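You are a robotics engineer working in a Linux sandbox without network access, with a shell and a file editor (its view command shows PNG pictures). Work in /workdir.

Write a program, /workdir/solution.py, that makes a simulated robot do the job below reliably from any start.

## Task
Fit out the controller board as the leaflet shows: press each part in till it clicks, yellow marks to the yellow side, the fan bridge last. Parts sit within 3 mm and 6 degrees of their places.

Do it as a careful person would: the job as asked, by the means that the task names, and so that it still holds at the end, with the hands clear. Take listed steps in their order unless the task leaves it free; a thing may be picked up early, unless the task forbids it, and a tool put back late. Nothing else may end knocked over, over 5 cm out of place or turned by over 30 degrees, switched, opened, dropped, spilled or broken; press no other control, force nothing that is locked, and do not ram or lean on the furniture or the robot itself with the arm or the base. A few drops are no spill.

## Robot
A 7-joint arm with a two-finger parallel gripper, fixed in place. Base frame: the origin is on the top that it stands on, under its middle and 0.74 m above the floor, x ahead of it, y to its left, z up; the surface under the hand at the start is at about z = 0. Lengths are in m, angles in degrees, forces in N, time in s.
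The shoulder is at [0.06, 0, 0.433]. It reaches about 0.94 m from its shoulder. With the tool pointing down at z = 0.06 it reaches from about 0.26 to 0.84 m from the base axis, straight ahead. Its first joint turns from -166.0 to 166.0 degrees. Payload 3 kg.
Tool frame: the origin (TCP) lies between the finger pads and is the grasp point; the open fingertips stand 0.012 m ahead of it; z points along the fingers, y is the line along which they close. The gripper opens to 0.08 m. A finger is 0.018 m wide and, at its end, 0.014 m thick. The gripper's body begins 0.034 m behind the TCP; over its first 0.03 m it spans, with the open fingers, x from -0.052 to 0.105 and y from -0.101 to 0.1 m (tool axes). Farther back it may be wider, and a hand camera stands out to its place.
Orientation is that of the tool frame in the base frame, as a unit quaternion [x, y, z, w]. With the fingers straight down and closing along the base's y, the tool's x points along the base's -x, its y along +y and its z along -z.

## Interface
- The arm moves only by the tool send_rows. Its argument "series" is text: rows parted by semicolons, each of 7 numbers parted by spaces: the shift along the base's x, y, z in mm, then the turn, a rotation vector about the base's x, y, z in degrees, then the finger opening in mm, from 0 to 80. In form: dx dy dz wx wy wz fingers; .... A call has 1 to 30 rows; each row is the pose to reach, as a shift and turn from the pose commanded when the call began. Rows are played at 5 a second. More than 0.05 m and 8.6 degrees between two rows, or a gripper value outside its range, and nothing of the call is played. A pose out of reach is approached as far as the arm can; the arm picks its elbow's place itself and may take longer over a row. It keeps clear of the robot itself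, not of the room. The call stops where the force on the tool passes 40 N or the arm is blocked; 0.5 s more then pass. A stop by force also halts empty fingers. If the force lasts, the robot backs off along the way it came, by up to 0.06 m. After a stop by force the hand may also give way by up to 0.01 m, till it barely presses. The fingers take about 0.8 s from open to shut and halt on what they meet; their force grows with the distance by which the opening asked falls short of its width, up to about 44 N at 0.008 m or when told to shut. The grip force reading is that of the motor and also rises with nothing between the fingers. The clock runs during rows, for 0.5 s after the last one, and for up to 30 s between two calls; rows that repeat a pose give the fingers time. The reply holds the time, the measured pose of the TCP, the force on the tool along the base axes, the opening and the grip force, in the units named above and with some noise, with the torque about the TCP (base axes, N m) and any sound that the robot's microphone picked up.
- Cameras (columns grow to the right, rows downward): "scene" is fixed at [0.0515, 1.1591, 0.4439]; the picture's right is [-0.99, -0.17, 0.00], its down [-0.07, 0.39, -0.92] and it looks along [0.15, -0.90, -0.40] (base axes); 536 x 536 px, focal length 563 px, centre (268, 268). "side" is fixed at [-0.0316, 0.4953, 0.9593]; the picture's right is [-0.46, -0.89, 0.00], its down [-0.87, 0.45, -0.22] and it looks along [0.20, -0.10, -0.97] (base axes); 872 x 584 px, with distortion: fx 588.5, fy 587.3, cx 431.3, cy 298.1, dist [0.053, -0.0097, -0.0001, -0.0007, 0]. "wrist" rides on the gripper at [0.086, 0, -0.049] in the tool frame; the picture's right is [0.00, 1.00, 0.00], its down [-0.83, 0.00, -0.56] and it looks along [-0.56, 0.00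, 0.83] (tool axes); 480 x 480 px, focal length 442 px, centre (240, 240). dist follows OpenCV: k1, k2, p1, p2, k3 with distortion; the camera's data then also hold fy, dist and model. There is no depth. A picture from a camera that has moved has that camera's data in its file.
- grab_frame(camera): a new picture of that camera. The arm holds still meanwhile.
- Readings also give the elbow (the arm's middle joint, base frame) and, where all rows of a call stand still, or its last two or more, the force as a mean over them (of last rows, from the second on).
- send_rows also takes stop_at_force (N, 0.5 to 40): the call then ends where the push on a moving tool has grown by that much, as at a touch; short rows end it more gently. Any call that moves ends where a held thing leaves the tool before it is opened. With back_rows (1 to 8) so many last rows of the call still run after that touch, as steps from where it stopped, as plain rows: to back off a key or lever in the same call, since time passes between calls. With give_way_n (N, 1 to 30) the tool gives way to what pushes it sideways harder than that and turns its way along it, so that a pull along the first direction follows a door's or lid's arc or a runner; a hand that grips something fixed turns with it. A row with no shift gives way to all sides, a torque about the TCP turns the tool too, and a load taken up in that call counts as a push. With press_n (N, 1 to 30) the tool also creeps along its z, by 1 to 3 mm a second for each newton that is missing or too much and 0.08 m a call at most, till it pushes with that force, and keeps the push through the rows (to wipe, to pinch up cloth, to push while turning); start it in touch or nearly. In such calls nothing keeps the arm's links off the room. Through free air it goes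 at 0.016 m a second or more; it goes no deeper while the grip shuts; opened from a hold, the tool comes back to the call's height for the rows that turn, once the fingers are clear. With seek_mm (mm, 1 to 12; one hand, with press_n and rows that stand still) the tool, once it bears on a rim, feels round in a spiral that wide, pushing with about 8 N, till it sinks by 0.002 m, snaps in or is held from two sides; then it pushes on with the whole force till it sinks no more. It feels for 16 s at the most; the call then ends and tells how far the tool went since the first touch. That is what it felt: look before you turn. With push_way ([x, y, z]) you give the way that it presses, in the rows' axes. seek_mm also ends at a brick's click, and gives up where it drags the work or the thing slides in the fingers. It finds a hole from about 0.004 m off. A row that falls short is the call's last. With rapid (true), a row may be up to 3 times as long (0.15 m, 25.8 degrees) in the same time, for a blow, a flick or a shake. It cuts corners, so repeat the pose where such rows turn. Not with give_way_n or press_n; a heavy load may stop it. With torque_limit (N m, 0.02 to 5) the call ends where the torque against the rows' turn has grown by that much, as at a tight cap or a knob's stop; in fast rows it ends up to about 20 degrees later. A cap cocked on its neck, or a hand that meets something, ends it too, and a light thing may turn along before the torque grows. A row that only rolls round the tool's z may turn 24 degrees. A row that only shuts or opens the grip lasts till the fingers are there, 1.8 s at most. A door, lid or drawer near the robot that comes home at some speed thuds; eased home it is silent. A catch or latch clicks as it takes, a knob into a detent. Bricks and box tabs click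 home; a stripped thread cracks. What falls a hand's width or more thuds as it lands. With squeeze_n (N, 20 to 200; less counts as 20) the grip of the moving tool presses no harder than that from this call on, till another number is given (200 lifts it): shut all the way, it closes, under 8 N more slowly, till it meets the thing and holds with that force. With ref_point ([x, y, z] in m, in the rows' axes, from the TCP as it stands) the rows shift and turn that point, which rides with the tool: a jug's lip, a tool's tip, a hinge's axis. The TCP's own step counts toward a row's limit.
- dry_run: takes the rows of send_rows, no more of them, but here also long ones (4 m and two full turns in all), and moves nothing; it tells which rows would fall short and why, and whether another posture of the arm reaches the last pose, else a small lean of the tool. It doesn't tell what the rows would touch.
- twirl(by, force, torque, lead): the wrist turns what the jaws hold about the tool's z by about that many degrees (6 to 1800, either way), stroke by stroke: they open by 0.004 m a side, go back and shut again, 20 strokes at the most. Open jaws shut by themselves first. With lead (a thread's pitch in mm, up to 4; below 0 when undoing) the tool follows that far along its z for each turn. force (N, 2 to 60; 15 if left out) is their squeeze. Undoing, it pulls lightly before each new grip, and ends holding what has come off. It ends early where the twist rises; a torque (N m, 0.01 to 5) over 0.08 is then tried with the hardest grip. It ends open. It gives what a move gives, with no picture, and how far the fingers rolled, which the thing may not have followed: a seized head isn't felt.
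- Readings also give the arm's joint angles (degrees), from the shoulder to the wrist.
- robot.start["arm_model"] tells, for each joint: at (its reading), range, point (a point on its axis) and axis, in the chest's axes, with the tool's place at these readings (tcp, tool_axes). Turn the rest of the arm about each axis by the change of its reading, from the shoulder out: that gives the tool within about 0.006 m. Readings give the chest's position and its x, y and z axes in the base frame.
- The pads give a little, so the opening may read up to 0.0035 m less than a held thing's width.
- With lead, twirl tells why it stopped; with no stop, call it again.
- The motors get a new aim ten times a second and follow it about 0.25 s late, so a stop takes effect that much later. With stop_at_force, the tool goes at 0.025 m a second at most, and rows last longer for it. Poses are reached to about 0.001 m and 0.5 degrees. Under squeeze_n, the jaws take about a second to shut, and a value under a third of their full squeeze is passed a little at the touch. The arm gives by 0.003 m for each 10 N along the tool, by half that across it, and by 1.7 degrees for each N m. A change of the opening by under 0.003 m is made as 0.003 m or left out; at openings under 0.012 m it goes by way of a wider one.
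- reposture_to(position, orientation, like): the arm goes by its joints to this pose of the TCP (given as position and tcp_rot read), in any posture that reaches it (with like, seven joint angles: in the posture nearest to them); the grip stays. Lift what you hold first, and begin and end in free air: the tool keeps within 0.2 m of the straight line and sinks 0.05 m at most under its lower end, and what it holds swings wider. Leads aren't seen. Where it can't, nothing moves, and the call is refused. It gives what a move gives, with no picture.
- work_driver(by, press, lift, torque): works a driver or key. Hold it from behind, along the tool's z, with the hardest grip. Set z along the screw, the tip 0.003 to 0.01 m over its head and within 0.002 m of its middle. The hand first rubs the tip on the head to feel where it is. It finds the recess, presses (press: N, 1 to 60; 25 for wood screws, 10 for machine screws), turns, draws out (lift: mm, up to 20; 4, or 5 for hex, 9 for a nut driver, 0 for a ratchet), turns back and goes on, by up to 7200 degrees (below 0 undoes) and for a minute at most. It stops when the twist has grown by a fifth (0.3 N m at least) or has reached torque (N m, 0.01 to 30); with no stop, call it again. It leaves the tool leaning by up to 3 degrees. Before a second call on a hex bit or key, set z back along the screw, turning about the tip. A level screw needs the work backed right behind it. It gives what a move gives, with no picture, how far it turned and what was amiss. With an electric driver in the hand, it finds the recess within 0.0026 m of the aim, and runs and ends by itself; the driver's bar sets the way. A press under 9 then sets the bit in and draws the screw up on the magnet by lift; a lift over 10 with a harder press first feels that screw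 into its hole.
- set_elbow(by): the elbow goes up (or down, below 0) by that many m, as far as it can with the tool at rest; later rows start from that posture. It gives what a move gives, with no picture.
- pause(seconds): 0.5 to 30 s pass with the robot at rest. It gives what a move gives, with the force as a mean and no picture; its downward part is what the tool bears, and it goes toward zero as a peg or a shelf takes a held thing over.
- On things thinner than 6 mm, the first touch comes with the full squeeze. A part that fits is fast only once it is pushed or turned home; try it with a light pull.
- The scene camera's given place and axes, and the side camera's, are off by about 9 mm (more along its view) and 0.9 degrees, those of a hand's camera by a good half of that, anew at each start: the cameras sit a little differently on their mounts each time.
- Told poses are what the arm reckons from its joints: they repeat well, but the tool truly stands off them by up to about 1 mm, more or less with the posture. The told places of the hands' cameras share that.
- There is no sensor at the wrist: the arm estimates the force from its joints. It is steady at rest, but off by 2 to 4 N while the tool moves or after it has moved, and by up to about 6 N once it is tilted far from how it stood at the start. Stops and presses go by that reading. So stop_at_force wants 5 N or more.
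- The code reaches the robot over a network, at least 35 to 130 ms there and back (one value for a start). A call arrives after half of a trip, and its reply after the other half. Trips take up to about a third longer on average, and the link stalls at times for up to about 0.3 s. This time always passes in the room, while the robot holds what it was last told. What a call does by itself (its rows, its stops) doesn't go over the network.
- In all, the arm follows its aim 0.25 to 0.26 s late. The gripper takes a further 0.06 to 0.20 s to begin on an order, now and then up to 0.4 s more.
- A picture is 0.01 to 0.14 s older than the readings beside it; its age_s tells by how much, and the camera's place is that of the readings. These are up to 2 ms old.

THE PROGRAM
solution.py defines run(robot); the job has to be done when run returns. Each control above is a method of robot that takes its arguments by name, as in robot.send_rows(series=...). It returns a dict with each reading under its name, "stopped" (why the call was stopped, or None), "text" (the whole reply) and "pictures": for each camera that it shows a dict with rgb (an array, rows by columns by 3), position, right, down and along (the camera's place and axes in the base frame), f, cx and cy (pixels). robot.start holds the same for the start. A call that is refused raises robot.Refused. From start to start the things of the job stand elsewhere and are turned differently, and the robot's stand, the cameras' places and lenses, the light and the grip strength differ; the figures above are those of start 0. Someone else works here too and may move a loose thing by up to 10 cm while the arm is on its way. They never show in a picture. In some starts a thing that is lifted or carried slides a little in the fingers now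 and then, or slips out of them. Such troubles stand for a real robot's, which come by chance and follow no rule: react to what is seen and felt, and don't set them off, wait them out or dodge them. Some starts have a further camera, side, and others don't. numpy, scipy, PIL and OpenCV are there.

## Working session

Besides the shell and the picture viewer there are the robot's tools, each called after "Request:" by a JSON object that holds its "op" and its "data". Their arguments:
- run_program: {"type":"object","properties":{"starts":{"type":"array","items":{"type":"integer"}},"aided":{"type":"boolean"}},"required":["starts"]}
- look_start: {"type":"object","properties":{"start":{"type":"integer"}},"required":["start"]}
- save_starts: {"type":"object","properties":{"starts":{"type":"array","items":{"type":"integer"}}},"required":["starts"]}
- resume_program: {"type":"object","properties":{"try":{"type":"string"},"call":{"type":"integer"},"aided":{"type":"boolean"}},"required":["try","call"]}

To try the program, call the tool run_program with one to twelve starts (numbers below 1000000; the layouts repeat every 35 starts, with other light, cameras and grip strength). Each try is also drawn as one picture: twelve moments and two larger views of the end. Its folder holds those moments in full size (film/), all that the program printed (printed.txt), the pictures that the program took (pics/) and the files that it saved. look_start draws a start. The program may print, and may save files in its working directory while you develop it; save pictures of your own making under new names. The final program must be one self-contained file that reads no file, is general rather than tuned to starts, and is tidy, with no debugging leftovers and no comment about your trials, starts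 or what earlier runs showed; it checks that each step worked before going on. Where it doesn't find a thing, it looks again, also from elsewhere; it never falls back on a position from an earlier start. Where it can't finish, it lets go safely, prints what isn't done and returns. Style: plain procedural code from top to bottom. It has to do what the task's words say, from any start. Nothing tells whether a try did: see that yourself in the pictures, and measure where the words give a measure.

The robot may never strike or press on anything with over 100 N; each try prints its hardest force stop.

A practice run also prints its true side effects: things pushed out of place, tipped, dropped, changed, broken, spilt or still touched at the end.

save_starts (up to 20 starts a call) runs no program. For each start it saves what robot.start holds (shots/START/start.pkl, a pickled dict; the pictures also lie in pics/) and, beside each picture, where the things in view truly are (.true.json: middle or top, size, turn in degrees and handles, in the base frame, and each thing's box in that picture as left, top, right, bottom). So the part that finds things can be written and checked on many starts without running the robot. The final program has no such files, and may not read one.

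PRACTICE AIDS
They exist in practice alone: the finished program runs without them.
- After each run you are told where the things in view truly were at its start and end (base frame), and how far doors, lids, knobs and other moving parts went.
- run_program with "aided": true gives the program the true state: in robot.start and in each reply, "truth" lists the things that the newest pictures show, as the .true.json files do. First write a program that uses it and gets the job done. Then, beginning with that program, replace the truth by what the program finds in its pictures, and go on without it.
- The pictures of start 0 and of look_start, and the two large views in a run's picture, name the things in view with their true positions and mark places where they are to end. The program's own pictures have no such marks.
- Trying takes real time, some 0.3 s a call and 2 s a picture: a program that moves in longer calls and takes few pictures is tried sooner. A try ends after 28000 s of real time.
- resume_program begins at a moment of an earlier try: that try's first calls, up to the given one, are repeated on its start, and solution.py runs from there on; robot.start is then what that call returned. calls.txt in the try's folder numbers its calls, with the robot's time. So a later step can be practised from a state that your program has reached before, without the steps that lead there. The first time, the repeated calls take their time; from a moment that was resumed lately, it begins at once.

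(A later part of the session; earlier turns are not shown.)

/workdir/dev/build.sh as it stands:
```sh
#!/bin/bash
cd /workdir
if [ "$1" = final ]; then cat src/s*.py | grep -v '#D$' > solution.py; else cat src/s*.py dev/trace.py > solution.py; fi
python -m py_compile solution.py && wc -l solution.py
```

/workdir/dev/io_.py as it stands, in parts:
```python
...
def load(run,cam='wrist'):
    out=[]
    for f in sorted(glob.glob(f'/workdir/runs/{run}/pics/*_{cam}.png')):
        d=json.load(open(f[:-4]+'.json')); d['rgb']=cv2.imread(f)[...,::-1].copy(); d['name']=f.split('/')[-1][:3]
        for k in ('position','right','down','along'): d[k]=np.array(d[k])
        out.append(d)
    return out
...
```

```bash
cd /workdir; cat src/s8*.py src/s9*.py
```

```text
# ----------------------------------------------------------------------------------------------------------- planning

def grips_on(kind, limits, axis, cost):
    """Tool poses in the part's frame that hold a box of it along one axis, each with a cost."""
    low, high = np.reshape(limits, (3, 2)).T
    closing, down = np.eye(3)[axis], np.array([0, 1, 0] if axis == 2 else [0, 0, -1])
    width, size = (high - low)[axis], (high - low) * (1 - closing)
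    middle = pose(np.array([np.cross(closing, down), closing, down]).T, (low + high) / 2)
    turns = (middle @ spin(z=[0, 180])[:, None] @ spin(y=np.arange(-180, 180, 3))).reshape(-1, 4, 4)
    face = (low + high) / 2 + size * (np.arange(100)[:, None] * [0.819173, 0.671044, 0.5497] % 1 - 0.5)
    across, _, along = np.moveaxis(apply(invert(turns), face), 2, 0)
    depth, side = grid(np.arange(3, 20, 1.1), np.linspace(-1, 1, 9))
    x, z = side * (across.max(1, keepdims=True) + 2), along.min(1, keepdims=True) + depth - 12
    covered = (abs(across[:, None] - x[..., None]) < 9) & (abs(along[:, None] - z[..., None] - 2.5) < 9.5)
    area = covered.mean(2) * np.prod(size + closing)
    which, spot = np.nonzero(area > 12)
    poses = turns[which] @ shift(x[which, spot], 0, z[which, spot])
    free = clearance(poses, hand(width + 3), solids(kind.body + kind.pins), 2) > 1.3
    cost = cost + 40 / np.sqrt(area[which, spot]) + 0.05 * abs(x[which, spot])
    return Record(width=width, axis=axis, turns=turns, which=which[free], poses=poses[free], cost=cost[free])


def grips(kind):
    if kind.grips is None:
        whole = np.c_[kind.corners.min(0), kind.corners.max(0)]
        if kind.radius > 50:
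            faces = [(kind.body[0], 0, 0), (kind.body[0], 1, 2), ((30, 45, -9, 9, 9, 13), 1, 4),
                     ((-45, -30, -9, 9, 9, 13), 1, 4)]
        else:
            faces = [(limits, axis, axis + index) for index, limits in enumerate(kind.body) for axis in (0, 1)]
            faces.append((kind.body[0][:4] + tuple(whole[2]), 2, 7))
        kind.grips = [grips_on(kind, *face) for face in faces]
    return kind.grips


def cost_of_room(tools, opening, blocks):
    """A cost that grows as the hand comes close to things, and is infinite where it would touch them."""
    tips, body = clearance(tools, fingers(opening), blocks, 2), np.zeros(len(tools))
    body[tips > 0.3] = clearance(tools[tips > 0.3], HAND_BODY, blocks, 8)
    return np.where(body > 2, 1.2 * (2 - tips) + 0.6 * (8 - body) + 0.02 * (180 - tilt_of(tools)), np.inf)


def cost_of_reach(tools):
    """A cost that grows with awkward postures and near the robot's own body, and is infinite out of reach."""
    able, joints = reachable(tools)
    spare = np.minimum(joints - world.arm.range[:, 0], world.arm.range[:, 1] - joints)
    cost = 0.06 * np.maximum(0, abs(joints[:, 2]) - 10) + 0.15 * np.maximum(0, 14 - spare).sum(1)
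    return np.where(able, cost + 0.15 * (30 - clearance(tools, HAND_BODY, STAND, 30)), np.inf)


def lowest(frames, body):
    """The height of the lowest corner of a body in each frame."""
    return (frames[..., 2, :3] @ box_corners(body).reshape(-1, 3).T).min(-1) + frames[..., 2, 3]


def hover(tools):
    """The pose from which the tool comes in, and where the camera sees what the fingers are about to take."""
    return shift(z=22) @ tools @ shift(z=-22)


def picks(part, skews=(0,)):
    """The grips that can be taken where the part lies, in groups of the same width and opening. Where the faces lean,
    the hand may also lean less than they do. Grips that are skewed against the faces aren't firm."""
    blocks, groups, middle = obstacles(part), [], pose(position=middle_of(part))
    outline = apply(invert(middle) @ part.pose, part.kind.corners)
    for grip in grips(part.kind):
        closing = part.pose[:3, grip.axis]
        slope = np.degrees(np.arcsin(np.clip(closing[2], -1, 1)))
        hinge = np.cross(closing, [0, 0, -1]) * np.sign(slope) / max(np.hypot(*closing[:2]), 1e-6)
        eases = sorted({0, min(abs(slope), 25) * (abs(slope) > 6)}) if abs(slope) < 55 else []
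        for ease, skew in zip(*grid(eases, skews)):
            turned = spin(z=skew) @ pose(turn(ease * hinge))
            frame = middle @ turned @ invert(middle) @ part.pose
            width = 2 * abs(outline @ frame[:3, grip.axis]).max() if skew else grip.width
            reach = np.full(len(grip.turns), np.inf)
            steep = (tilt_of(frame @ grip.turns) > 112) & (width < 65)
            reach[steep] = cost_of_reach(hover(frame @ grip.turns[steep] @ shift(z=-12)))
            index = np.nonzero(reach[grip.which] < np.inf)[0]
            index = index[lowest(frame @ grip.poses[index], hand(width)) > 0]
            for spare, extra in ((10, 0), (5, 3)):
                opening = max(13, width + spare + 0.25 * ease)
                cost = cost_of_room(frame @ grip.poses[index], opening, blocks) + extra + 0.15 * (ease + abs(skew))
                free = index[cost < np.inf]
                groups.append(Record(width=width, opening=opening, frame=frame, poses=grip.poses[free], firm=not skew,
                                     cost=cost[cost < np.inf] + grip.cost[free] + reach[grip.which[free]]))
                index = index[cost == np.inf]
    return [group for group in groups if len(group.poses)]


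def kit_places(part, next_tools, away_from):
    """Free places on the kit, turned every way, from which the hand can take the part again in the given ways."""
    size, blocks = part.kind.radius, obstacles(part)
    x, y, heading = grid(np.arange(-282, 283, 12), np.arange(-86, 107, 12), np.arange(0, 360, 15))
    places = world.board @ shift(x, y, KIT_TOP) @ spin(z=heading)
    if away_from:
        places = places[length(places[:, :3, 3] - middle_of(away_from)) > 110 + size]
    plot = solids([(-24, 24, -size - 4, size + 4, 2, 30) if size > 50 else (-17, 17, -17, 17, 2, 30)])
    places = places[clearance(places, plot, blocks, 1) > 0]
    corners = abs(apply(invert(world.board) @ places, box_corners(plot)[0] * 0.7) - (0, 10, 0)).max(1)
    margin = np.minimum(300 - corners[:, 0], 110 - corners[:, 1])
    some = RANDOM.permutation(np.nonzero(margin > -3)[0])[:2500]
    places = places[some]
    cost = 0.004 * length(places[:, :3, 3] - middle_of(part)) + 0.15 * np.maximum(0, 10 - margin[some])
    for tool in next_tools:
        cost = cost + cost_of_room(places @ tool, 52 if size > 50 else 38, blocks)
    places, cost = places[cost < np.inf], cost[cost < np.inf]
    cost = cost + cost_of_reach(places @ next_tools[0])
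    return places[cost < np.inf], cost[cost < np.inf]


def set_down(kind, turns):
    """The turned poses moved so that the part's middle is over the origin and its lowest corner is at zero."""
    middles = apply(turns, kind.middle)
    return shift(-middles[:, 0], -middles[:, 1], -apply(turns, kind.corners)[..., 2].min(1)) @ turns


def goals(part, seat, away_from):
    """What can be done with a part, the most useful first: to seat it, stand it on its pins, or lay it down. Gives the
    purpose, places with their costs, and the part's poses at a place."""
    kind, tilt = part.kind, tilt_of(part.pose)
    if seat and (kind.tipping is None or tilt < 40):
        places = world.board @ shift(*seat) @ spin(z=[0] if kind.keyed else [0, 180])
        yield 'seat', places, np.zeros(len(places)), np.eye(4)[None]
    if kind.tipping:
        lean, way = grid(np.linspace(-1, 1, 5) * kind.tipping, (0, 90))
        yield ('stand', *kit_places(part, shift(z=26) @ tool_pose(np.array([0, 90]), 0), away_from),
               set_down(kind, spin(y=lean) @ spin(z=way)))
    tilts = tilt_of(kind.rests).round()
    for rest in sorted(set(tilts[(tilts > 0) & (tilts < max(tilt + 20, 110))] // 20)):
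        turns = set_down(kind, kind.rests[tilts // 20 == rest])
        height = max(16.5, apply(turns[0], kind.middle)[2] + 6)
        again = shift(z=height) @ tool_pose(0, min(54, tilt_of(turns[0])))
        yield ('lay', *kit_places(part, again[None], away_from), turns)


def released(width):
    """The opening that frees a thing of this width."""
    return max(13, width + 5)


def alike(first, second, angle=10, distance=15):
    return (angle_between(first, second) < angle) & (length((first - second)[..., :3, 3]) < distance)


def cost_of_failures(tools):
    return sum((5 * alike(tools, failed) for failed in world.failures), np.zeros(len(tools)))


def pairings(part, group, purpose, places, place_cost, turns):
    """The best ways to take the part by a grip of the group and bring it to a place."""
    grip, way = grid(np.arange(len(group.poses)), np.arange(len(turns)))
    tools, seating = turns[way] @ group.poses[grip], purpose == 'seat'
    tips, body = lowest(tools, fingers(group.width)), lowest(tools, HAND_BODY)
    cost = (group.cost + cost_of_failures(group.frame @ group.poses))[grip]
    if seating:
        cost += 0.12 * (180 - tilt_of(tools)) + 5 * np.maximum(0, tools[:, 2, 0] - 0.3)
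        fit = np.full(len(tools), group.firm)
    else:
        cost += 0.3 * np.maximum(0, 6 - body) + 1.2 * np.maximum(0, 2 - tips)
        cost += 0.3 * tilt_of(turns[way]) * (purpose == 'stand')
        fit = (tips > 0.3) & (body > -9) & (group.firm | (turns[way, 2, :3] @ part.pose[2, :3] > 0.9))
    fit &= tilt_of(tools) > 115
    pair, place = grid(np.nonzero(fit)[0][np.argsort(cost[fit])][:6000 if seating else 250], np.arange(len(places)))
    some = RANDOM.permutation(len(pair))[:6000]
    pair, place = pair[some], place[some]
    ends = places[place] @ tools[pair]
    total = cost[pair] + place_cost[place] + cost_of_failures(ends)
    total += cost_of_room(ends, released(group.width), obstacles(part))
    some = np.argsort(total)[:min(400, (total < np.inf).sum())]
    total[some] += cost_of_reach(hover(ends[some]))
    return [Record(part=part, purpose=purpose, cost=total[i], width=group.width, opening=group.opening, firm=group.firm,
                   pick=group.frame @ group.poses[grip[pair[i]]], grip=group.poses[grip[pair[i]]], place=ends[i],
                   goal=places[place[i]] @ turns[way[pair[i]]]) for i in some if total[i] < np.inf]


def passable(tool, width, opening, blocks):
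    """Whether the hand gets from this pose to its hover pose when open, and straight up when shut."""
    ways = straight(tool, hover(tool), 12), shift(z=[0, 9, 18]) @ tool
    gaps = [clearance(way, hand(between), blocks, 2).min() for way, between in zip(ways, (opening, width))]
    return min(gaps) > 0 and reachable(np.concatenate(ways))[0].all()


def best_plan(part, groups, seat, away_from=None):
    """The best move that brings the part nearer to its seat, or away from another part. None if there is none."""
    blocks = obstacles(part)
    for goal in goals(part, seat, away_from) if groups else []:
        barred = []
        for plan in sorted((plan for group in groups for plan in pairings(part, group, *goal)), key=lambda p: p.cost):
            ends = [(plan.place, released(plan.width))] + [(plan.pick, plan.opening)] * (not world.held)
            if len(barred) < 80 and not any(alike(tool, np.reshape(barred, (-1, 4, 4)), 4, 3).any() for tool, _ in ends):
                blocked = [tool for tool, opening in ends if not passable(tool, plan.width, opening, blocks)]
                if not blocked:
                    return plan
                barred += blocked
    return None


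def plan_for(part, seat, away_from=None):
    """A move for a part that lies loose, with a firm grip if possible. None if it can't be lifted."""
    gaps = clearance(shift(z=[0, 9, 18]) @ part.pose, solids(part.kind.body), obstacles(part), 1)
    if gaps[1:].min() < min(gaps[0], 0) - 1.5:
        return None
    return (best_plan(part, picks(part), seat, away_from)
            or best_plan(part, picks(part, (-42, -28, -14, 14, 28, 42)), seat, away_from))


def in_the_way_of(part, seat):
    """A loose part without which, and those that lie nearer, this one could be moved. None if there is none."""
    everything, own = world.parts, solids(part.kind.body)
    gaps = {other: clearance(part.pose[None], own, part_solids(other), 130)[0]
            for other in others_than(part) if not other.seated}
    for other in sorted((other for other in gaps if gaps[other] < 130), key=gaps.get)[:4]:
        world.parts = others_than(other)
        if plan_for(part, seat):
            world.parts = everything
            return other
    world.parts = everything
    return None


# ------------------------------------------------------------------------------------------------- handling the parts

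def go_exactly(target):
    for _ in range(3):
        if not move(target, 12) or alike(target, tool_now(), 0.2, 0.35):
            break


def lower(depth, force, step=1.0):
    """Goes straight down by that depth or till the force has grown by that much. True if something was felt."""
    move(shift(z=-depth) @ tool_now(), step, stop_at_force=force)
    note('    lower %.1f' % depth, 'z %.2f' % tool_now()[2, 3], bool(world.reply['stopped'])) #D
    return bool(world.reply['stopped'])


def holding():
    return opening_now() > 2


def twins(kind, poses):
    """The poses, and for a keyed part also those the other way round."""
    return (poses[:, None] @ spin(z=[0, 180][:1 + kind.keyed])).reshape(-1, 4, 4)


def still_there(part):
    """Checks in a new picture that the part lies as expected, and corrects its place across the line of sight."""
    view, middle = among(take_picture(), others_than(part)), middle_of(part)
    sight = middle - camera_of(view)[:3, 3]
    pivot = pose(frame_along(sight / length(sight)), middle)
    x, y = grid(np.arange(-5, 5.1, 0.5), np.arange(-5, 5.1, 0.5))
    frame, quality = track(part, view, twins(part.kind, part.pose[None]), np.c_[x, y] @ pivot[:3, :2].T, pivot,
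                           [1, 1, 0.2, *np.array([1, 1, 2]) * min(1, 30 / part.kind.radius)])
    moved = apply(frame, part.kind.middle) - middle
    note('  check moved', moved.round(1), angle_between(frame, part.pose).round(), *TRACKED) #D
    keep([view], Record(kind=part.kind, pose=frame), 'check') #D
    if quality < 0.08 or length(moved) > 3 or angle_between(frame, part.pose) > 12:
        return False
    part.pose = pose(position=moved) @ part.pose
    return True


def pick_up(plan):
    """Takes the part by the planned grip and lifts it a little. False if it isn't in the hand then."""
    part, offset = plan.part, invert(plan.part.pose) @ plan.pick
    if not travel(hover(plan.pick), plan.opening):
        return False
    if not still_there(part) and cost_of_failures(plan.pick[None])[0] == 0:
        return False
    target = part.pose @ offset
    room = lowest(target, fingers(plan.opening)) - apply(part.pose, part.kind.corners)[:, 2].min()
    if move(shift(z=2) @ target, 8, stop_at_force=12):
        go_exactly(shift(z=-0.7 * (room < 1.5)) @ target)
        part.in_hand = pose(position=(invert(tool_now()) @ target)[:3, 3] * [1, 0, 1]) @ invert(plan.grip)
        width = set_fingers(0)
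        note('  grip %.1f of %.1f' % (width, plan.width), 'room %.1f' % room, 'off', (tool_now() - target)[:3, 3].round(1)) #D
        plan.firm &= abs(width + 0.8 - plan.width) < 2.5
        if holding() and (plan.firm or plan.purpose != 'seat'):
            world.held = part
            move(shift(z=18) @ tool_now(), 6)
            return True
        set_fingers(max(plan.opening, width + 5))
    note('! no grip', (tool_now() - target)[:3, 3].round(1)) #D
    move(hover(target), 10)
    return False


def look_in_hand():
    """Measures in a new picture how the part sits between the fingers, and gives the picture."""
    part, picture = world.held, take_picture()
    view, pads = among(picture, []), picture.tool @ shift(z=8)
    part.pose = picture.tool @ part.in_hand
    x, z = grid(np.arange(-6, 6.1, 0.5), np.arange(-6, 6.1, 0.5))
    turned = pads @ spin(y=np.arange(-28, 29, 4)) @ invert(pads) @ part.pose
    frame, quality = track(part, view, turned, np.c_[x, 0 * x, z] @ pads[:3, :3].T, pads, [0.7, 0.5, 0.7, 0.7, 3, 0.7])
    d = invert(pads) @ frame @ invert(part.pose) @ pads; note('  in hand', d[:3, 3].round(1), turn_vector(d).round(1), *TRACKED) #D
    keep([view], Record(kind=part.kind, pose=frame), 'hand') #D
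    if quality > 0.1:
        part.pose, part.in_hand = frame, invert(picture.tool) @ frame
    return picture


def seen_goal(picture, goal):
    """A place on the board, corrected so that the board round it agrees with the picture."""
    view = among(picture, world.parts, slice(0))
    guess, pivot = slide_onto_edges(BOARD, view, world.board, 10), invert(world.board) @ goal
    frame, quality = fit_edges(BOARD, [view], guess, [2, 2, 1.5, 0.3, 0.3, 0.4], [5, 3, 2, 1.5, 1], pivot)
    d = invert(goal) @ frame @ pivot; note('  board', d[:3, 3].round(1), turn_vector(d).round(1), 'q %.2f' % quality) #D
    keep([view], Record(kind=Record(model=BOARD, middle=pivot[:3, 3], radius=25, name='board'), pose=frame), 'board') #D
    return frame @ pivot if quality > 0.12 else goal


def let_go():
    part = world.held
    part.pose, part.sure, world.held = tool_now() @ part.in_hand, False, None
    set_fingers(released(opening_now() + 0.8))
    move(hover(tool_now()), 10)


def put_down(plan):
    """Lowers the part till it touches, and leaves it there."""
    if move(shift(z=5) @ plan.goal @ invert(world.held.in_hand), 4, stop_at_force=10):
        lower(11, 6, 0.7)
    let_go()


def press_home(part):
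    """Presses with the shut fingertips on a part that stands in its slot. True if it clicks or is all the way in."""
    kind, clicks = part.kind, world.clicks
    depth, top = -kind.corners[:, 2].min(), kind.corners[:, 2].max()
    for spot in [(-85, 0, 13), (85, 0, 13), (0, 0, top)] if kind.radius > 50 else [(0, 0, top)] * 2:
        tools = pose(position=apply(part.pose, spot)) @ tool_pose(np.arange(0, 360, 15), 0) @ shift(z=-12)
        cost = cost_of_room(tools, 0, obstacles(part)) + cost_of_reach(tools) + 0.02 * angle_between(tools, tool_now())
        tool = tools[cost.argmin()]
        if cost.min() == np.inf or not travel(shift(z=depth + 20) @ tool, 0):
            return False
        go_exactly(shift(z=depth + 4) @ tool)
        standing = lower(depth + 8, 6) and -2 < (tool_now() - tool)[2, 3] < depth + 1.5
        note('  touch at %.1f' % (tool_now() - tool)[2, 3]) #D
        if standing:
            lower(depth + 16, 34)
        height = (tool_now() - tool)[2, 3]
        note('  pressed to %.1f' % height, world.clicks - clicks) #D
        move(shift(z=depth + 20) @ tool, 10)
        if not standing:
            return False
        if world.clicks > clicks and kind.radius < 50:
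            break
    return world.clicks > clicks or abs(height) < 0.8


def insert(plan):
    """Feels the held part into its slot and presses it home. False if it's still in the hand after that. A leaning
    hand only sets it in lightly, since the part would swivel between the pads."""
    part, depth = world.held, -world.held.kind.corners[:, 2].min()
    for twist in (0, 0, 1, -1):
        go_exactly(shift(z=depth + 4) @ plan.goal @ invert(part.in_hand))
        if not holding():
            break
        goal = seen_goal(look_in_hand(), plan.goal)
        if not fits(plan):
            break
        go_exactly(shift(z=depth + 1.5) @ goal @ spin(z=twist * 70 / part.kind.radius) @ invert(part.in_hand))
        clicks, force = world.clicks, 30 if tilt_of(tool_now()) > 160 else 10
        send(rows_text(tool_now(), np.array([tool_now()] * 10), 0), press_n=force, seek_mm=2.5, push_way=[0, 0, -1])
        height = (tool_now() @ part.in_hand - goal)[2, 3]
        note('  sought to', (invert(goal) @ tool_now() @ part.in_hand)[:3, 3].round(1), 'of', depth, 'clicks', world.clicks - clicks, 'width %.1f' % opening_now()) #D
        if holding() and (world.clicks > clicks or height < depth - 1.3):
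            let_go()
            part.pose = goal
            part.sure = part.seated = world.clicks > clicks and part.kind.radius < 50 or press_home(part)
            return True
        move(shift(z=max(4, depth + 4 - height)) @ tool_now())
    return False


def fits(plan):
    """Whether the hand has room at the planned place, as the part sits in it now."""
    tool = plan.goal @ invert(world.held.in_hand)
    return clearance(tool[None], hand(opening_now()), obstacles(world.held), 2)[0] > -1.5 and reachable(tool[None])[0][0]


def carry_out(plan, seat):
    """Brings the part to the planned place. If that fails, finds another for the grip as it is, or puts it back."""
    part, back = plan.part, Record(purpose='back', goal=plan.part.pose, firm=False)
    note('plan', part.kind.name, describe(plan), 't=%.0f' % world.reply['time_s']) #D
    if not pick_up(plan):
        world.failures.append(plan.pick)
    for attempt in range(4):
        if not world.held:
            break
        arrived = holding() and travel(shift(z=18) @ plan.goal @ invert(part.in_hand))
        if arrived and plan.firm and plan.purpose != 'seat':
            look_in_hand()
        if not holding():
            note('! dropped') #D
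            part.pose, world.held = pose(position=[*tool_now()[:2, 3], KIT_TOP]), None
        elif plan is back or arrived and plan.purpose != 'seat' and fits(plan):
            put_down(plan)
        elif not (arrived and plan.purpose == 'seat' and insert(plan)) and holding():
            world.failures.append(plan.place)
            grip = Record(width=opening_now(), opening=0, frame=tool_now() @ part.in_hand, firm=True,
                          poses=invert(part.in_hand)[None], cost=np.zeros(1))
            plan = attempt < 2 and best_plan(part, [grip], None if plan.purpose == 'seat' else seat) or back
            note('! replan', 'back' if plan is back else describe(plan)) #D
    if world.held:
        let_go()
    if not part.seated:
        find_again(part)


def fit(name, seat):
    """Brings a part of this kind into its seat, in as many moves as it takes."""
    world.failures = []
    for _ in range(14):
        part = find(name)
        if not part:
            return False
        plan = plan_for(part, seat)
        if plan:
            carry_out(plan, seat)
            if part.seated:
                return True
            continue
        other = in_the_way_of(part, seat)
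        note('! no plan for', name, where(part.pose), 'in the way', other and other.kind.name) #D
        plan = other and other.sure and plan_for(other, None, part)
        if plan:
            carry_out(plan, None)
        else:
            inspect(other or part)
    return False


def explore():
    """Finds the board, what stands round it, and the loose parts. False if the board isn't found."""
    pictures = learn_scene() or learn_scene()
    if not pictures:
        return False
    learn_white(pictures)
    foot = find_leaflet(pictures)
    world.leaflet = world.board @ shift(y=240) if foot is None else foot
    if foot is not None:
        world.furniture[1] = leaflet_solids(foot @ shift(y=-3), 215)
    world.furniture.append(cloth_solids(pictures))
    dump(pictures) #D
    survey(pictures)
    return True


def run(robot):
    connect(robot)
    prepare_kinds()
    undone = list(STEPS)
    if explore():
        while undone and fit(undone[0][0], undone[0][1:]):
            undone.pop(0)
    move(shift(z=max(0, 200 - tool_now()[2, 3])) @ tool_now(), opening=80, stop_at_force=15)
    print('Not fitted: ' + ', '.join(step[0] for step in undone) if undone else 'All parts are fitted.')
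```

```bash
cd /workdir; cat dev/trace.py dev/lib.py dev/odd.py dev/log.py dev/tiles.py; cat dev/t18.py; cat dev/t13.py
```

```text
LOG, TILES = open('log.txt', 'w'), []
def note(*items):
    print(*items, '[p%d t%d]' % (len(SHOTS) - 1, len(TILES)) if str(items[0]).startswith(('plan', '  seen', '  check', '  in hand', '!')) else '', file=LOG, flush=True)
TRACKED = [0, 0]
def trace_reply():
    r = world.reply; extra = [l for l in r['text'].split('\n') if l.startswith(('heard', 'the tool went')) or 'reach' in l or 'short' in l]
    if r['stopped'] or extra: note('   >', (r['stopped'] or '').split(';')[0][8:90], ' | '.join(extra)[:200], np.round(r['ft_force']))
def where(T):
    d = invert(world.board) @ T
    return '(%.1f %.1f %.1f) tilt %.0f' % (*d[:3, 3], tilt_of(d))
def describe(plan):
    B = invert(world.board); a, b = B @ plan.pick, B @ plan.place
    st = lambda T: (180 - tilt_of(T)) * np.sign(T[2, 0] + 1e-9)
    return '%s w%.0f o%.0f c%.1f pick %+.0f place %+.0f at %s' % (plan.purpose, plan.width, plan.opening, plan.cost, st(a), st(b), where(plan.goal))
def keep(views, part, tag):
    for p in views:
        size = 200; c = apply(seen_from(p, part.pose), part.kind.middle); half = part.kind.radius * 1.25 * p.focal / max(c[2], 30); o = project(p, c) - half; sc = size / 2 / half
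        im = (255 * (np.clip(p.image, 0, 255)[..., ::-1] / 255.) ** 0.7).astype(np.uint8)
        im = cv2.warpAffine(im, np.float32([[sc, 0, (0.5 - o[0]) * sc - 0.5], [0, sc, (0.5 - o[1]) * sc - 0.5]]), (size, size), flags=cv2.INTER_CUBIC)
        for q in visible_edges(part.kind.model, p, seen_from(p, part.pose))[1]:
            cv2.circle(im, tuple(np.round(((q - o + 0.5) * sc - 0.5) * 16).astype(int)), 6, (255, 0, 255), -1, cv2.LINE_AA, 4)
        s = '%d %s p%d' % (len(TILES), tag, len(SHOTS) - 1)
        cv2.putText(im, s, (2, 12), 0, 0.42, (0, 0, 0), 3); cv2.putText(im, s, (2, 12), 0, 0.42, (255, 255, 255), 1)
        cv2.imwrite('tile%03d.jpg' % len(TILES), im); TILES.append(tag)
def dump(pictures):
    import pickle
    pickle.dump(dict(error=world.camera_error, board=world.board, told=[p.told for p in pictures], white=world.white, leaflet=world.leaflet), open('scene.pkl', 'wb'))
SHOTS, TRUTH = [], []
def take_picture():
    import pickle, sys
    r = world.robot.grab_frame(camera='wrist'); picture = read_picture(r['pictures']['wrist']); TRUTH[:] = r.get('truth') or []
    f = sys._getframe(1); loc = f.f_locals
    st = {k: v for k, v in vars(world).items() if k not in ('robot', 'parts', 'held', 'reply', 'arm')}
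    st['reply'] = {k: v for k, v in world.reply.items() if k not in ('pictures', 'truth')}
    st['parts'] = [{**{k: v for k, v in vars(p).items() if k not in ('views', 'kind')}, 'views': None, 'kind': p.kind.name, 'held': p is world.held, 'this': p is loc.get('part')} for p in world.parts]
    st['caller'] = f.f_code.co_name; st['told'] = picture.told; st['truth'] = list(TRUTH)
    pickle.dump(st, open('state%03d.pkl' % len(SHOTS), 'wb')); SHOTS.append(0)
    return picture
_run = run
def run(robot):
    import time, traceback, pickle
    np.set_printoptions(precision=2, suppress=True, linewidth=200)
    try:
        _run(robot)
    except Exception:
        traceback.print_exc(file=LOG); print('CRASH', traceback.format_exc()[-300:])
    note('cpu %.0f' % time.process_time()); LOG.flush()
_fit = fit
def fit(name, seat):
    import traceback
    try: ok = _fit(name, seat)
    except Exception:
        traceback.print_exc(file=LOG); print('CRASH', traceback.format_exc()[-200:]); ok = False; world.held = None
        set_fingers(40); move(shift(z=60) @ tool_now())
    if not ok:
        note('! FAILED', name); print('FAILED', name)
        world.parts.append(Record(kind=KINDS[name], pose=shift(z=-500), sure=True, seated=True, merit=0, views=None))
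    return True
import glob,pickle,re,sys,time,os
for _f in sorted(glob.glob('/workdir/src/s*.py')): exec(compile(open(_f).read(),_f,'exec'))
from io_ import load,dataset
def note(*a): print(*a)
def keep(*a): pass
TRACKED=[0,0]
_rp=read_picture
def read_picture(shot,opening,position=None):
    axes=np.array([shot['right'],shot['down'],shot['along']]).T; keep_=world.reply
    if position is None: position=(pose(axes,1000*np.array(shot['position']))@invert(CAMERA))[:3,3]/1000
    world.reply=dict(position=position,tcp_rot=[0,1,0,0],gripper_width=opening/1000); p=_rp(shot); world.reply=keep_; return p
def where(T): d=invert(world.board)@T; return '(%.1f %.1f %.1f) tilt %.0f'%(*d[:3,3],tilt_of(d))
import vis0
np.set_printoptions(precision=2,suppress=True,linewidth=200)
def truth(layout):
    blk=open('/workdir/all.txt').read().split('--- ')[1+layout%35].split('\n')[1:]; out=[]
    for l in blk:
        m=re.match(r'\s*(.*?) (\[.*?\]) (\[.*?\]) (\S+) (\S+) (\[.*?\])',l)
        if m: out.append(Record(name=m[1],p=1000*np.array(eval(m[2])),yaw=float(m[4]),tilt=float(m[5]),kind=([k for k in KINDS if all(w in m[1] for w in k.split())]+[None])[0]))
    return out
def setup(n):
    connect(Record(start=pickle.load(open(f'/workdir/shots/{n%35}/start.pkl','rb'))))
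def survey_set(run):
    n=int(run.split('start')[1]); setup(n); s=pickle.load(open(f'/workdir/runs/{run}/scene.pkl','rb'))
    world.camera_error,world.board=s['error'],s['board']; P=[read_picture(v,80) for v in load(run)]
    world.furniture=[board_solids()]
    return [p for p in P if any(abs(p.told-t)[:3,:3].max()<0.003 and abs(p.told-t).max()<7 for t in s['told'])],truth(n),P
def bgr(p,g=0.7): return (255*(np.clip(p.image,0,255)[...,::-1]/255.)**g).astype(np.uint8).copy()
def draw(im,p,model,T,col=(255,0,255),sc=1,o=(0,0)):
    for q in visible_edges(model,p,seen_from(p,T))[1]: cv2.circle(im,tuple(np.round(((q-o+0.5)*sc-0.5)*16).astype(int)),10,col,-1,cv2.LINE_AA,4)
def crop(p,model,T,mm=24,size=200,pt=None,edges=True):
    c=apply(seen_from(p,T),(model.low.min(0)+model.high.max(0))/2 if pt is None else pt); half=mm*p.focal/max(c[2],30); o=project(p,c)-half; sc=size/2/half
    im=cv2.warpAffine(bgr(p),np.float32([[sc,0,(0.5-o[0])*sc-0.5],[0,sc,(0.5-o[1])*sc-0.5]]),(size,size),flags=cv2.INTER_CUBIC)
    if edges: draw(im,p,model,T,sc=sc,o=o)
    return im
def text(im,s,y=12): cv2.putText(im,s,(2,y),0,0.42,(0,0,0),3); cv2.putText(im,s,(2,y),0,0.42,(255,255,255),1); return im
R14=sorted(os.path.basename(f) for f in glob.glob('/workdir/runs/014_*'))
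def kinds():
    import hashlib,inspect
    s=open('/workdir/src/s7_search.py').read(); key=hashlib.md5((open('/workdir/src/s2_models.py').read()+s[:s.index('def skins_seen')]).encode()).hexdigest()[:8]; f=f'/tmp/kinds_{key}.pkl'
    if not os.path.exists(f): prepare_kinds(); pickle.dump(KINDS,open(f,'wb'))
    KINDS.update(pickle.load(open(f,'rb')))
def kind_of(name): return KINDS[[k for k in KINDS if all(w in name for w in k.split())][0]]

def restore(run,i):
    """State at picture i of a run; gives (picture, the part in question)."""
    import json
    setup(int(run.split('start')[1])); st=pickle.load(open(f'/workdir/runs/{run}/state{i:03d}.pkl','rb'))
    parts=st.pop('parts'); vars(world).update(st); world.parts=[Record(**{**p,'kind':KINDS[p['kind']]}) for p in parts]
    world.held=([p for p in world.parts if p.held]+[None])[0]
    return picture_of(run,i),([p for p in world.parts if p.this]+[world.held])[0]
def picture_of(run,i):
    import json
    st=pickle.load(open(f'/workdir/runs/{run}/state{i:03d}.pkl','rb'))
    f=sorted(glob.glob(f'/workdir/runs/{run}/pics/*_wrist.png'),key=lambda f:int(os.path.basename(f).split('_')[0]))[1+i]
    d=json.load(open(f[:-4]+'.json')); d['rgb']=cv2.imread(f)[...,::-1].copy()
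    assert length(1000*np.array(d['position'])-st['told'][:3,3])<7
    return read_picture(d,1000*st['reply']['gripper_width'],st['reply']['position'] if int(run[:3])>23 else None)
def sheet(ims,c=7):
    ims=list(ims); c=min(c,len(ims)); ims+=[ims[0]*0]*(-len(ims)%c)
    cv2.imwrite('/workdir/pics/a.png',np.vstack([np.hstack(ims[i:i+c]) for i in range(0,len(ims),c)]))
def states(run,caller=None):
    for f in sorted(glob.glob(f'/workdir/runs/{run}/state*.pkl')):
        st=pickle.load(open(f,'rb'))
        if caller in (None,st['caller']): yield int(f[-7:-4]),st
def true_of(kind,point):
    c=[t for t in world.truth if all(w in t['name'] for w in kind.name.split())]
    return min(c,key=lambda t:length(1000*np.array(t['centre'])-point)) if c else None
def runs(*pre): return sorted(os.path.basename(f) for p in pre for f in glob.glob(f'/workdir/runs/{p}*'))
def short(kind): return ''.join(w[0] for w in kind.name.split())+kind.name.split()[-1][1]
import sys,re,glob,subprocess
for run in sorted(sum([glob.glob(f'/workdir/runs/{a}*') if '_' not in a else [f'/workdir/runs/{a}'] for a in sys.argv[1:]],[])):
    run=run.split('/')[-1]
    L=subprocess.run(['python','/workdir/dev/log.py',run],capture_output=True,text=True).stdout.split('\n'); print('==',run); line=''
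    def nums(s): return [float(x) for x in re.findall(r'-?\d+\.?\d*',s)]
    for i,l in enumerate(L):
        tag=(re.findall(r'\[p\d+ t\d+\]',l)+[''])[0]; odd=None
        if l.startswith('plan'):
            m=re.match(r'plan (.*?) (seat|stand|lay) ',l); line+=' '+''.join(w[0] for w in m[1].split())+m[1].split()[-1][1]+':'+m[2][:2].replace('se','S').replace('st','u').replace('la','l')
        elif l.startswith('!') or l.startswith('Trace') or 'Error' in l: odd=l
        elif l.startswith('in hand'):
            n=nums(l)
            if max(map(abs,n[:3]))>2 or abs(n[4])>6: odd='hand %s %s %s'%(n[0:3:2],n[4],tag)
        elif l.startswith('check'):
            n=nums(l)
            if sum(x*x for x in n[:3])>9 or n[3]>12: odd='check %s %s'%(n[:4],tag)
        elif l.startswith('grip'):
            n=nums(l)
            if abs(n[0]+0.8-n[1])>2.5: odd=l[:18]
        elif l.startswith('seen') and 'UNSURE' in l and max(nums(l.split('merit')[1].split(']')[0]))>100: odd=re.sub(r'merit.*UNSURE','UNSURE',l)
        elif l.startswith('>') and not re.match(r'> in row \d+: (sank|the force on the tool changed)',l): odd=l[:90]
        elif l.startswith('sought') and 'clicks 0' in l and not line.endswith('fu:S'): odd=l
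        elif l.startswith('pressed') and l.endswith(' 0'): odd=l
        if odd: print(line,'\n   ',i,odd) if line else print('   ',i,odd); line=''
    print(line)
import sys,re
L=open(f'/workdir/runs/{sys.argv[1]}/log.txt').read().split('\n'); out=[]
for l in L:
    if l.startswith('  File') or l.startswith('    ~') or l.startswith('    ^') or l.startswith('    lower'): continue
    l=l.replace('it sank and bears again, or is held from two sides','sank').replace('the tool went since the first touch:','went').replace('heard: ','')
    l=re.sub(r'(\d)\.([ \]])',r'\1\2',l)
    out.append(re.sub(r'\s+',' ',l.replace('[ ','[').replace(' ]',']')).strip())
if len(sys.argv)>2 and not sys.argv[2].isdigit():
    print('\n'.join('%d %s'%(i,l) for i,l in enumerate(out) if re.search(sys.argv[2],l)))
else:
    a,b=(int(sys.argv[2]),int(sys.argv[3])) if len(sys.argv)>3 else (0,9999)
    print('\n'.join(out[a:b]))
import sys,glob,cv2,numpy as np
ims=[]
for a in sys.argv[1:]:
    if '_' in a: run=a; continue
    r=[int(x) for x in a.split('-')]
    ims+=[cv2.imread(f'/workdir/runs/{run}/tile{i:03d}.jpg') for i in range(r[0],r[-1]+1)]
c=min(7,len(ims)); ims+=[ims[0]*0]*(-len(ims)%c)
cv2.imwrite('/workdir/pics/a.png',np.vstack([np.hstack(ims[i:i+c]) for i in range(0,len(ims),c)]))
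from lib import *
kinds()
def variant(part,view,pads,mode):
    sight=(invert(pads)@camera_of(view))[:3,3]; sight=sight/length(sight); across=np.cross(sight,[0,1,0])
    if mode==0: return fit_edges(part.kind.model,[view],part.pose,[0.5,0.4,0.5,0.5,2,0.5],[2,1.5,1],invert(part.pose)@pads)
    if mode==1: return fit_edges(part.kind.model,[view],part.pose,[0.3,0.4,0.3,0.5,1,0.5],[4,3,2,1.5,1],invert(part.pose)@pads)
    if mode==2:
        turned=pads@spin(y=np.arange(-9,10,3))@invert(pads)@part.pose
        return track(part,view,turned,np.arange(-3,3.1,0.25)[:,None]*across@pads[:3,:3].T,pads,[0.3,0.4,0.3,0.5,1.5,0.5])
E=[]
for run in runs(*sys.argv[1:]):
    for i,st in states(run,'look_in_hand'):
        p,part=restore(run,i); part=world.held; T=part.pose=p.tool@part.in_hand; m=apply(T,part.kind.middle); t=true_of(part.kind,m)
        if not t: continue
        view,pads=among(p,[]),p.tool@shift(z=8); row=[]; line=''
        for F,q in [(T,0)]+[variant(part,view,pads,k) for k in range(3)]:
            d=(1000*np.array(t['centre'])-apply(F,part.kind.middle))@p.tool[:3,:3]; sw=turn_vector(invert(pads)@F@invert(T)@pads)[1]
            row.append([d[0],d[2],t['tilt']-tilt_of(F)]); line+=' | %.1f %.1f e%.0f s%.0f q%.2f'%(*row[-1],sw,q)
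        E.append(row)
        if abs(np.array(row)[:,2]).max()>4: print(run[4:],i,short(part.kind),line)
E=np.array(E); print(np.sqrt((E**2).mean(0)),np.median(abs(E),0))
from lib import *
kinds()
def describe(plan):
    B = invert(world.board); a, b = B @ plan.pick, B @ plan.place
    st = lambda T: (180 - tilt_of(T)) * np.sign(T[2, 0] + 1e-9)
    return '%s%s w%.0f o%.0f c%.1f pick %+.0f place %+.0f at %s' % (plan.purpose,'' if plan.firm else ' SKEW', plan.width, plan.opening, plan.cost, st(a), st(b), where(plan.goal))
run,i,names=sys.argv[1],int(sys.argv[2]),sys.argv[3:]; restore(run,i); world.held=None; world.failures=[]
print('leaflet',(invert(world.board)@world.leaflet)[:2,3],turn_vector(invert(world.board)@world.leaflet), 'cloth',len(world.furniture[2][0]))
for part in list(world.parts):
    if (part.kind.name in names or not names and part.merit>100) and not part.seated:
        t=time.time(); seat=[s[1:] for s in STEPS if s[0]==part.kind.name][0]
        if not part.sure: settle(part)
        pl=plan_for(part,seat); print(part.kind.name,where(part.pose),'->',pl and describe(pl),'%.1fs'%(time.time()-t))
        if not pl:
            o=in_the_way_of(part,seat); print('   in the way',o and o.kind.name)
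            if o: pl=plan_for(o,None,part); print('   ',pl and describe(pl),'%.1fs'%(time.time()-t))
```

View /workdir/start0/pics/000_side.png

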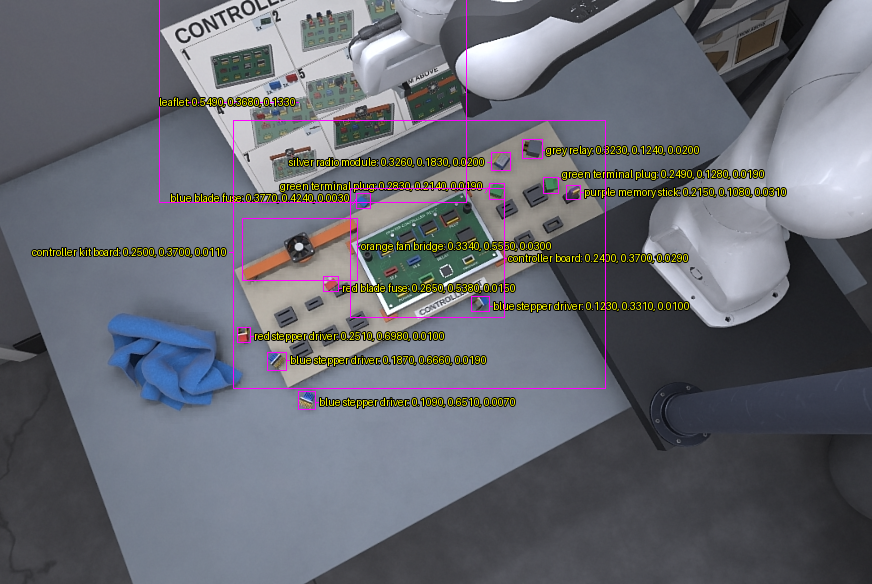

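```bash
cd /workdir; dev/build.sh; python dev/odd.py 025; ls runs | tail -20; df -h /workdir | tail -1
```

```text
1766 solution.py
== 025_start0
 bdr:l bdr:u bdr:S bdr:u bdr:S bdr:u bdr:S rdr:u rdr:S rfu:l rfu:S bfu:l 
    98 grip 12.3 of 19.3 
 bfu:S ra:S re:l re:u re:S mst:S 
    142 ! no route [p76 t79]
    145 hand [-5.4, 4.2] 16.7 [p78 t80]
    148 sought to [0.4 -1.7 5] of 8.0 clicks 0 width 16.5
    150 pressed to -3.6 0
 mst:l 
    153 check [-0.4, 0.0, -0.1, 180.0] [p81 t84]
 mst:l mst:l mst:l mst:l mst:l mst:l mst:l mst:l mst:l mst:l mst:l mst:l 
    227 ! FAILED memory stick [p131 t135]
 pl:u pl:S pl:l 
    246 hand [-5.3, 2.9] -2.1 [p143 t147]
    247 ! replan lay w20 o0 c3.6 pick -8 place -7 at (278.5 105.1 18.5) tilt 90 [p143 t148]
 pl:u 
    252 check [0.2, 0.7, 0.1, 180.0] [p147 t151]
 pl:u 
    255 check [-0.2, -0.2, -0.5, 179.0] [p150 t154]
 pl:u 
    260 hand [-5.5, 5.5] 15.7 [p154 t158]
 pl:S fbr:S 
    280 pressed to 1.2 0
    284 pressed to 1.0 0
    288 pressed to 1.1 0
 fbr:S 
    291 check [-0.4, 5.3, 0.3, 1.0] [p165 t171]
 fbr:S 
    296 > pop [1 -2 -1]
    304 pressed to 0.8 0
    308 pressed to 1.2 0
    312 pressed to 0.7 0

== 025_start13
 bdr:u bdr:S 
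    23 > in row 5: the held thing left the tool [0 2 -1]
    24 ! dropped [p16 t7]
    25 ! look around [p18 t7]
 bdr:l 
    35 > in row 4: the held thing left the tool [1 2 0]
    36 ! dropped [p24 t12]
 bdr:u bdr:S 
    49 hand [-1.0, 1.0] 24.1 [p32 t23]
    52 sought to [-2.5 1.1 5.3] of 6.0 clicks 0 width 10.7
    56 sought to [-3 1 5.1] of 6.0 clicks 0 width 10.7
    60 sought to [0.2 1.5 4.8] of 6.0 clicks 0 width 10.7
    61 hand [-1.1, -0.0] 6.2 [p35 t29]
    64 sought to [0.7 1.4 6.1] of 6.0 clicks 0 width 10.7
    65 ! replan stand w11 o0 c1.5 pick -31 place -32 at (138.0 70.0 18.0) tilt 0 [p35 t31]
    66 hand [3.1, 2.5] 4.3 [p36 t31]
 bdr:S bdr:u bdr:S 
    91 sought to [0 -0.8 0.3] of 6.0 clicks 0 width 13.0
    105 ! overview [p64 t66]
 bdr:l 
    112 hand [1.3, -1.4] -6.4 [p74 t69]
 bdr:u bdr:S rdr:S rfu:l 
    139 hand [-3.6, 3.4] -2.9 [p86 t85]
 rfu:S bfu:l 
    157 hand [-0.0, -2.0] -8.4 [p92 t94]
 bfu:S ra:S re:u 
    182 hand [-2.9, 1.9] 0.6 [p102 t106]
 re:S mst:S 
    195 > in row 3: the held thing left the tool [2 3 1]
    196 ! dropped [p107 t113]
 mst:l mst:l mst:l mst:l mst:l mst:l mst:l mst:l mst:l mst:l mst:l mst:l mst:l 
    276 ! FAILED memory stick [p161 t167]
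 pl:u pl:S 
    286 hand [4.2, 1.1] 6.2 [p167 t172]
 pl:l pl:u pl:S 
    305 hand [4.3, 0.0] 6.1 [p177 t183]
 fbr:S 
    319 pressed to 0.8 0
    323 pressed to 0.7 0
    327 pressed to 0.4 0

== 025_start2
 bdr:u 
    16 check [1.4, -2.0, 1.2, 180.0] [p12 t2]
 bdr:u bdr:S bdr:u bdr:S bdr:l bdr:u 
    65 hand [-3.1, 4.6] -9.0 [p54 t46]
 bdr:S rdr:l 
    77 grip 19.2 of 23.4 
 rdr:u 
    83 hand [2.1, -1.4] 1.0 [p63 t56]
 rdr:S 
    89 hand [-2.4, 0.9] -16.0 [p67 t60]
    92 sought to [-0.8 1.4 0.7] of 6.0 clicks 0 width 10.8
    96 pressed to 5.1 0
    100 pressed to 5.2 0
    102 ! look around [p69 t64]
    108 ! overview [p74 t66]
    113 ! overview [p82 t68]
    120 ! FAILED red driver [p94 t70]
 rfu:S 
    122 check [0.3, -3.0, 1.8, 0.0] [p95 t70]
 rfu:S 
    127 ! no grip [-0.6 0.1 5.2] [p98 t74]
 rfu:S 
    132 ! no grip [-0.8 -0.1 8.2] [p101 t77]
 rfu:S 
    136 > in row 1: the force on the tool passed its limit at 40 N (the readings are from af [0 0 
    137 grip 14.4 of 5.0 r
    138 ! no grip [-3.9 0.2 -1.3] [p104 t80]
 rfu:S 
    142 grip 14.4 of 5.0 r
    143 ! no grip [-3.8 -1.6 -3.7] [p107 t83]
 rfu:S 
    147 grip 11.6 of 5.0 r
    148 ! no grip [-2 1.4 2] [p110 t86]
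 rfu:l 
    152 grip 20.8 of 27.0 
 rfu:S 
    158 hand [-2.5, -0.1] 16.1 [p117 t92]
    160 ! replan lay w18 o0 c8.6 pick -33 place +41 at (-150.0 -82.9 14.5) tilt 90 [p117 t94]
 rfu:S 
    169 > went [-0.0005, 0.0001, -0.0029] [4 6 -1]
    170 sought to [0.3 0.6 2.1] of 6.6 clicks 0 width 18.0
 bfu:l 
    178 hand [-4.0, 0.0] 0.0 [p124 t101]
 bfu:S 
    186 > went [0.0063, -0.0005, -0.0046] [-5 -1 9]
    187 sought to [0.9 -6.4 0.5] of 6.6 clicks 0 width 18.0
    189 pressed to -4.2 0
    191 ! no plan for blue fuse (-29.0 6.6 21.4) tilt 45 in the way None [p130 t109]
    193 ! no plan for blue fuse (-27.9 16.4 24.4) tilt 50 in the way None [p132 t111]
    195 ! no plan for blue fuse (-27.6 16.0 23.8) tilt 50 in the way None [p134 t113]
 bfu:l 
    199 grip 17.6 of 26.2 
 bfu:S 
    205 > out of reach, approached as far as the arm can: row 18 (row 18: the arm would meet the r
    206 ! replan lay w18 o0 c7.1 pick -43 place +42 at (-150.0 -82.9 14.5) tilt 90 [p140 t119]
    207 > out of reach, approached as far as the arm can: row 2 (row 2: the arm would meet the rob
    208 ! replan seat w18 o0 c16.3 pick -44 place -48 at (-28.0 -8.0 34.6) tilt 0 [p140 t119]
    209 > out of reach, approached as far as the arm can: row 1 (row 1: the arm would meet the rob
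    210 ! replan back [p140 t119]
    211 > out of reach, approached as far as the arm can: row 1 (row 1: the arm would meet the rob
 bfu:S 
    217 > out of reach, approached as far as the arm can: row 18 (row 18: the arm would meet the r
    218 ! replan lay w18 o0 c7.1 pick -44 place +42 at (-174.0 -82.9 14.5) tilt 90 [p143 t122]
    219 > out of reach, approached as far as the arm can: row 1 (row 1: the arm would meet the rob
    220 ! replan seat w18 o0 c25.8 pick -44 place -48 at (-28.0 -8.0 34.6) tilt 0 [p143 t122]
    221 > out of reach, approached as far as the arm can: row 1 (row 1: the arm would meet the rob
    222 ! replan back [p143 t122]
    223 > out of reach, approached as far as the arm can: row 1 (row 1: the arm would meet the rob
 bfu:S 
    229 > out of reach, approached as far as the arm can: row 18 (row 18: the arm would meet the r
    230 ! replan back [p146 t125]
    231 > out of reach, approached as far as the arm can: row 1 (row 1: the arm would meet the rob
 bfu:S ra:S re:S mst:S pl:u 
    267 check [-0.1, 1.4, 0.1, 180.0] [p157 t139]
 pl:u 
    272 hand [-1.4, 2.1] 7.7 [p161 t143]
 pl:S pl:u 
    285 hand [-2.5, 1.5] 4.3 [p167 t150]
 pl:u pl:S fbr:S 
    311 pressed to 0.4 0
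    315 pressed to 0.3 0
    319 pressed to 0.0 0

015_start0
016_start0
016_start2
017_start0
017_start2
018_start0
018_start2
019_start0
020_start0
020_start2
021_start2
022_start0
023_start0
024_start0
024_start13
024_start2
025_start0
025_start13
025_start2
026_start2
/dev/vda        252G  2.2G   79G   3% /
```

```bash
cd /workdir; cat dev/t17.py; cat dev/t6.py; grep -h cpu runs/025*/log.txt; python - <<'E'
import pickle
st=pickle.load(open('/workdir/runs/025_start2/state012.pkl','rb'))
for t in st['truth']: print(t)
E
nproc; free -g | head -2
```

```text
from lib import *
kinds()
p,part=restore('025_start2',146)
start=shift(z=18)@shift(z=-22)@tool_now()@shift(z=22)
print(start)
for way in (0,180):
    goal=world.board@shift(-28,-8,34.6)@spin(z=way); end=shift(z=18)@goal@invert(part.pose)@shift(z=-18)@start
    if tilt_of(end)<100: continue
    j0=inverse(start[None])[0][0]; j1=inverse(end[None])[0][0]; print(end,j0,j1)
    P=route(start,j0,end,j1,hand(18)); print(len(P)); J=inverse(P)[0]
    for a,b in list(zip(P,J))[::3]: print(a[:3,3].round(),a[:3,2],b.round())
from lib import *
kinds(); ims=[]
for r in (sys.argv[1:] or R14):
    P,T,A=survey_set(r); learn_white(P); t=time.time()
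    foot=find_leaflet(P); L=[x for x in T if x.name=='leaflet']
    msg='none' if foot is None else str((invert(world.board)@foot)[:2,3].round())
    if L and foot is not None: msg+=' err %s %.0f'%(apply(invert(foot),L[0].p)[:2].round()-[0,96],(turn_vector(foot)[2]-L[0].yaw+180)%360-180)
    world.leaflet=foot if foot is not None else world.board@shift(y=200)
    parts=identify(P,[s[0] for s in STEPS],[],on_table)
    print(r,msg,'cloth',len(cloth_solids(P)[0]),len(parts),'%.0fs'%(time.time()-t)); line=''
    for part in parts:
        c=[x for x in T if x.kind==part.kind.name]
        x=min(c,key=lambda x:length(x.p-middle_of(part))) if c else None
        tilt=np.degrees(np.arccos(part.pose[2,2]))
        line+=' %s %d'%(part.kind.name[:1]+part.kind.name.split()[-1][:2],part.merit)+(' e%.0f/%.0f;'%(length(x.p-middle_of(part)),tilt-x.tilt) if x else '?;')
        ims.append(text(crop(part.views[0],part.kind.model,part.pose,mm=part.kind.radius*1.2,size=100,edges=part.kind.radius>50),part.kind.name))
    print(line); ims+=[ims[0]*0]*(-len(ims)%14)
vis0.sheet(ims,14,'a.png')
cpu 191 
cpu 218 
cpu 264 
{'name': 'blue stepper driver', 'centre': [0.13, 0.626, 0.011], 'size': [0.02, 0.015, 0.022], 'yaw': 140.0, 'tilt': 180, 'foot_top_z': [0.0, 0.022]}
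{'name': 'blue stepper driver', 'centre': [0.142, 0.419, 0.019], 'size': [0.02, 0.015, 0.022], 'yaw': 153.0, 'tilt': 103, 'foot_top_z': [0.009, 0.029]}
{'name': 'blue stepper driver', 'centre': [0.147, 0.694, 0.019], 'size': [0.02, 0.015, 0.022], 'yaw': -62.0, 'tilt': 103, 'foot_top_z': [0.009, 0.029]}
{'name': 'red stepper driver', 'centre': [0.337, 0.781, 0.008], 'size': [0.02, 0.015, 0.022], 'yaw': -175.0, 'tilt': 92, 'foot_top_z': [0.0, 0.016]}
{'name': 'red blade fuse', 'centre': [0.381, 0.534, 0.003], 'size': [0.019, 0.005, 0.02], 'yaw': -51.0, 'tilt': 90, 'foot_top_z': [0.0, 0.005]}
{'name': 'blue blade fuse', 'centre': [0.286, 0.67, 0.015], 'size': [0.019, 0.005, 0.02], 'yaw': 25.0, 'tilt': 90, 'foot_top_z': [0.012, 0.017]}
{'name': 'grey relay', 'centre': [0.245, 0.315, 0.03], 'size': [0.023, 0.016, 0.029], 'yaw': -90.0, 'tilt': 0, 'foot_top_z': [0.015, 0.044]}
{'name': 'silver radio module', 'centre': [0.287, 0.274, 0.02], 'size': [0.025, 0.022, 0.016], 'yaw': 107.0, 'tilt': 0, 'foot_top_z': [0.012, 0.028]}
{'name': 'green terminal plug', 'centre': [0.322, 0.207, 0.019], 'size': [0.021, 0.013, 0.021], 'yaw': 60.0, 'tilt': 90, 'foot_top_z': [0.012, 0.025]}
{'name': 'green terminal plug', 'centre': [0.303, 0.154, 0.011], 'size': [0.021, 0.013, 0.021], 'yaw': 150.0, 'tilt': 90, 'foot_top_z': [0.0, 0.021]}
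{'name': 'purple memory stick', 'centre': [0.215, 0.208, 0.031], 'size': [0.017, 0.008, 0.036], 'yaw': -90.0, 'tilt': 0, 'foot_top_z': [0.014, 0.049]}
{'name': 'orange fan bridge', 'centre': [0.334, 0.655, 0.03], 'size': [0.198, 0.046, 0.032], 'yaw': -90.0, 'tilt': 0, 'foot_top_z': [0.014, 0.046]}
{'name': 'controller board', 'centre': [0.24, 0.47, 0.029], 'size': [0.216, 0.14, 0.034], 'yaw': -90.0, 'tilt': 0, 'foot_top_z': [0.012, 0.046]}
{'name': 'controller kit board', 'centre': [0.25, 0.47, 0.011], 'size': [0.6, 0.22, 0.022], 'yaw': -90.0, 'tilt': 0, 'foot_top_z': [0.0, 0.022]}
{'name': 'blue cloth', 'centre': [0.264, 0.915, 0.023], 'corners': [[0.187, 0.938, 0.001], [0.194, 0.826, 0.007], [0.354, 0.94, 0.044], [0.339, 0.982, 0.016]], 'top_z': 0.069, 'own_corners': [[0.187, 0.938, 0.001], [0.194, 0.826, 0.007], [0.341, 0.949, 0.001], [0.248, 0.976, 0.018]], 'lies_open': 0.21}
2
               total        used        free      shared  buff/cache   available
Mem:               3           0           3           0           0           3
```

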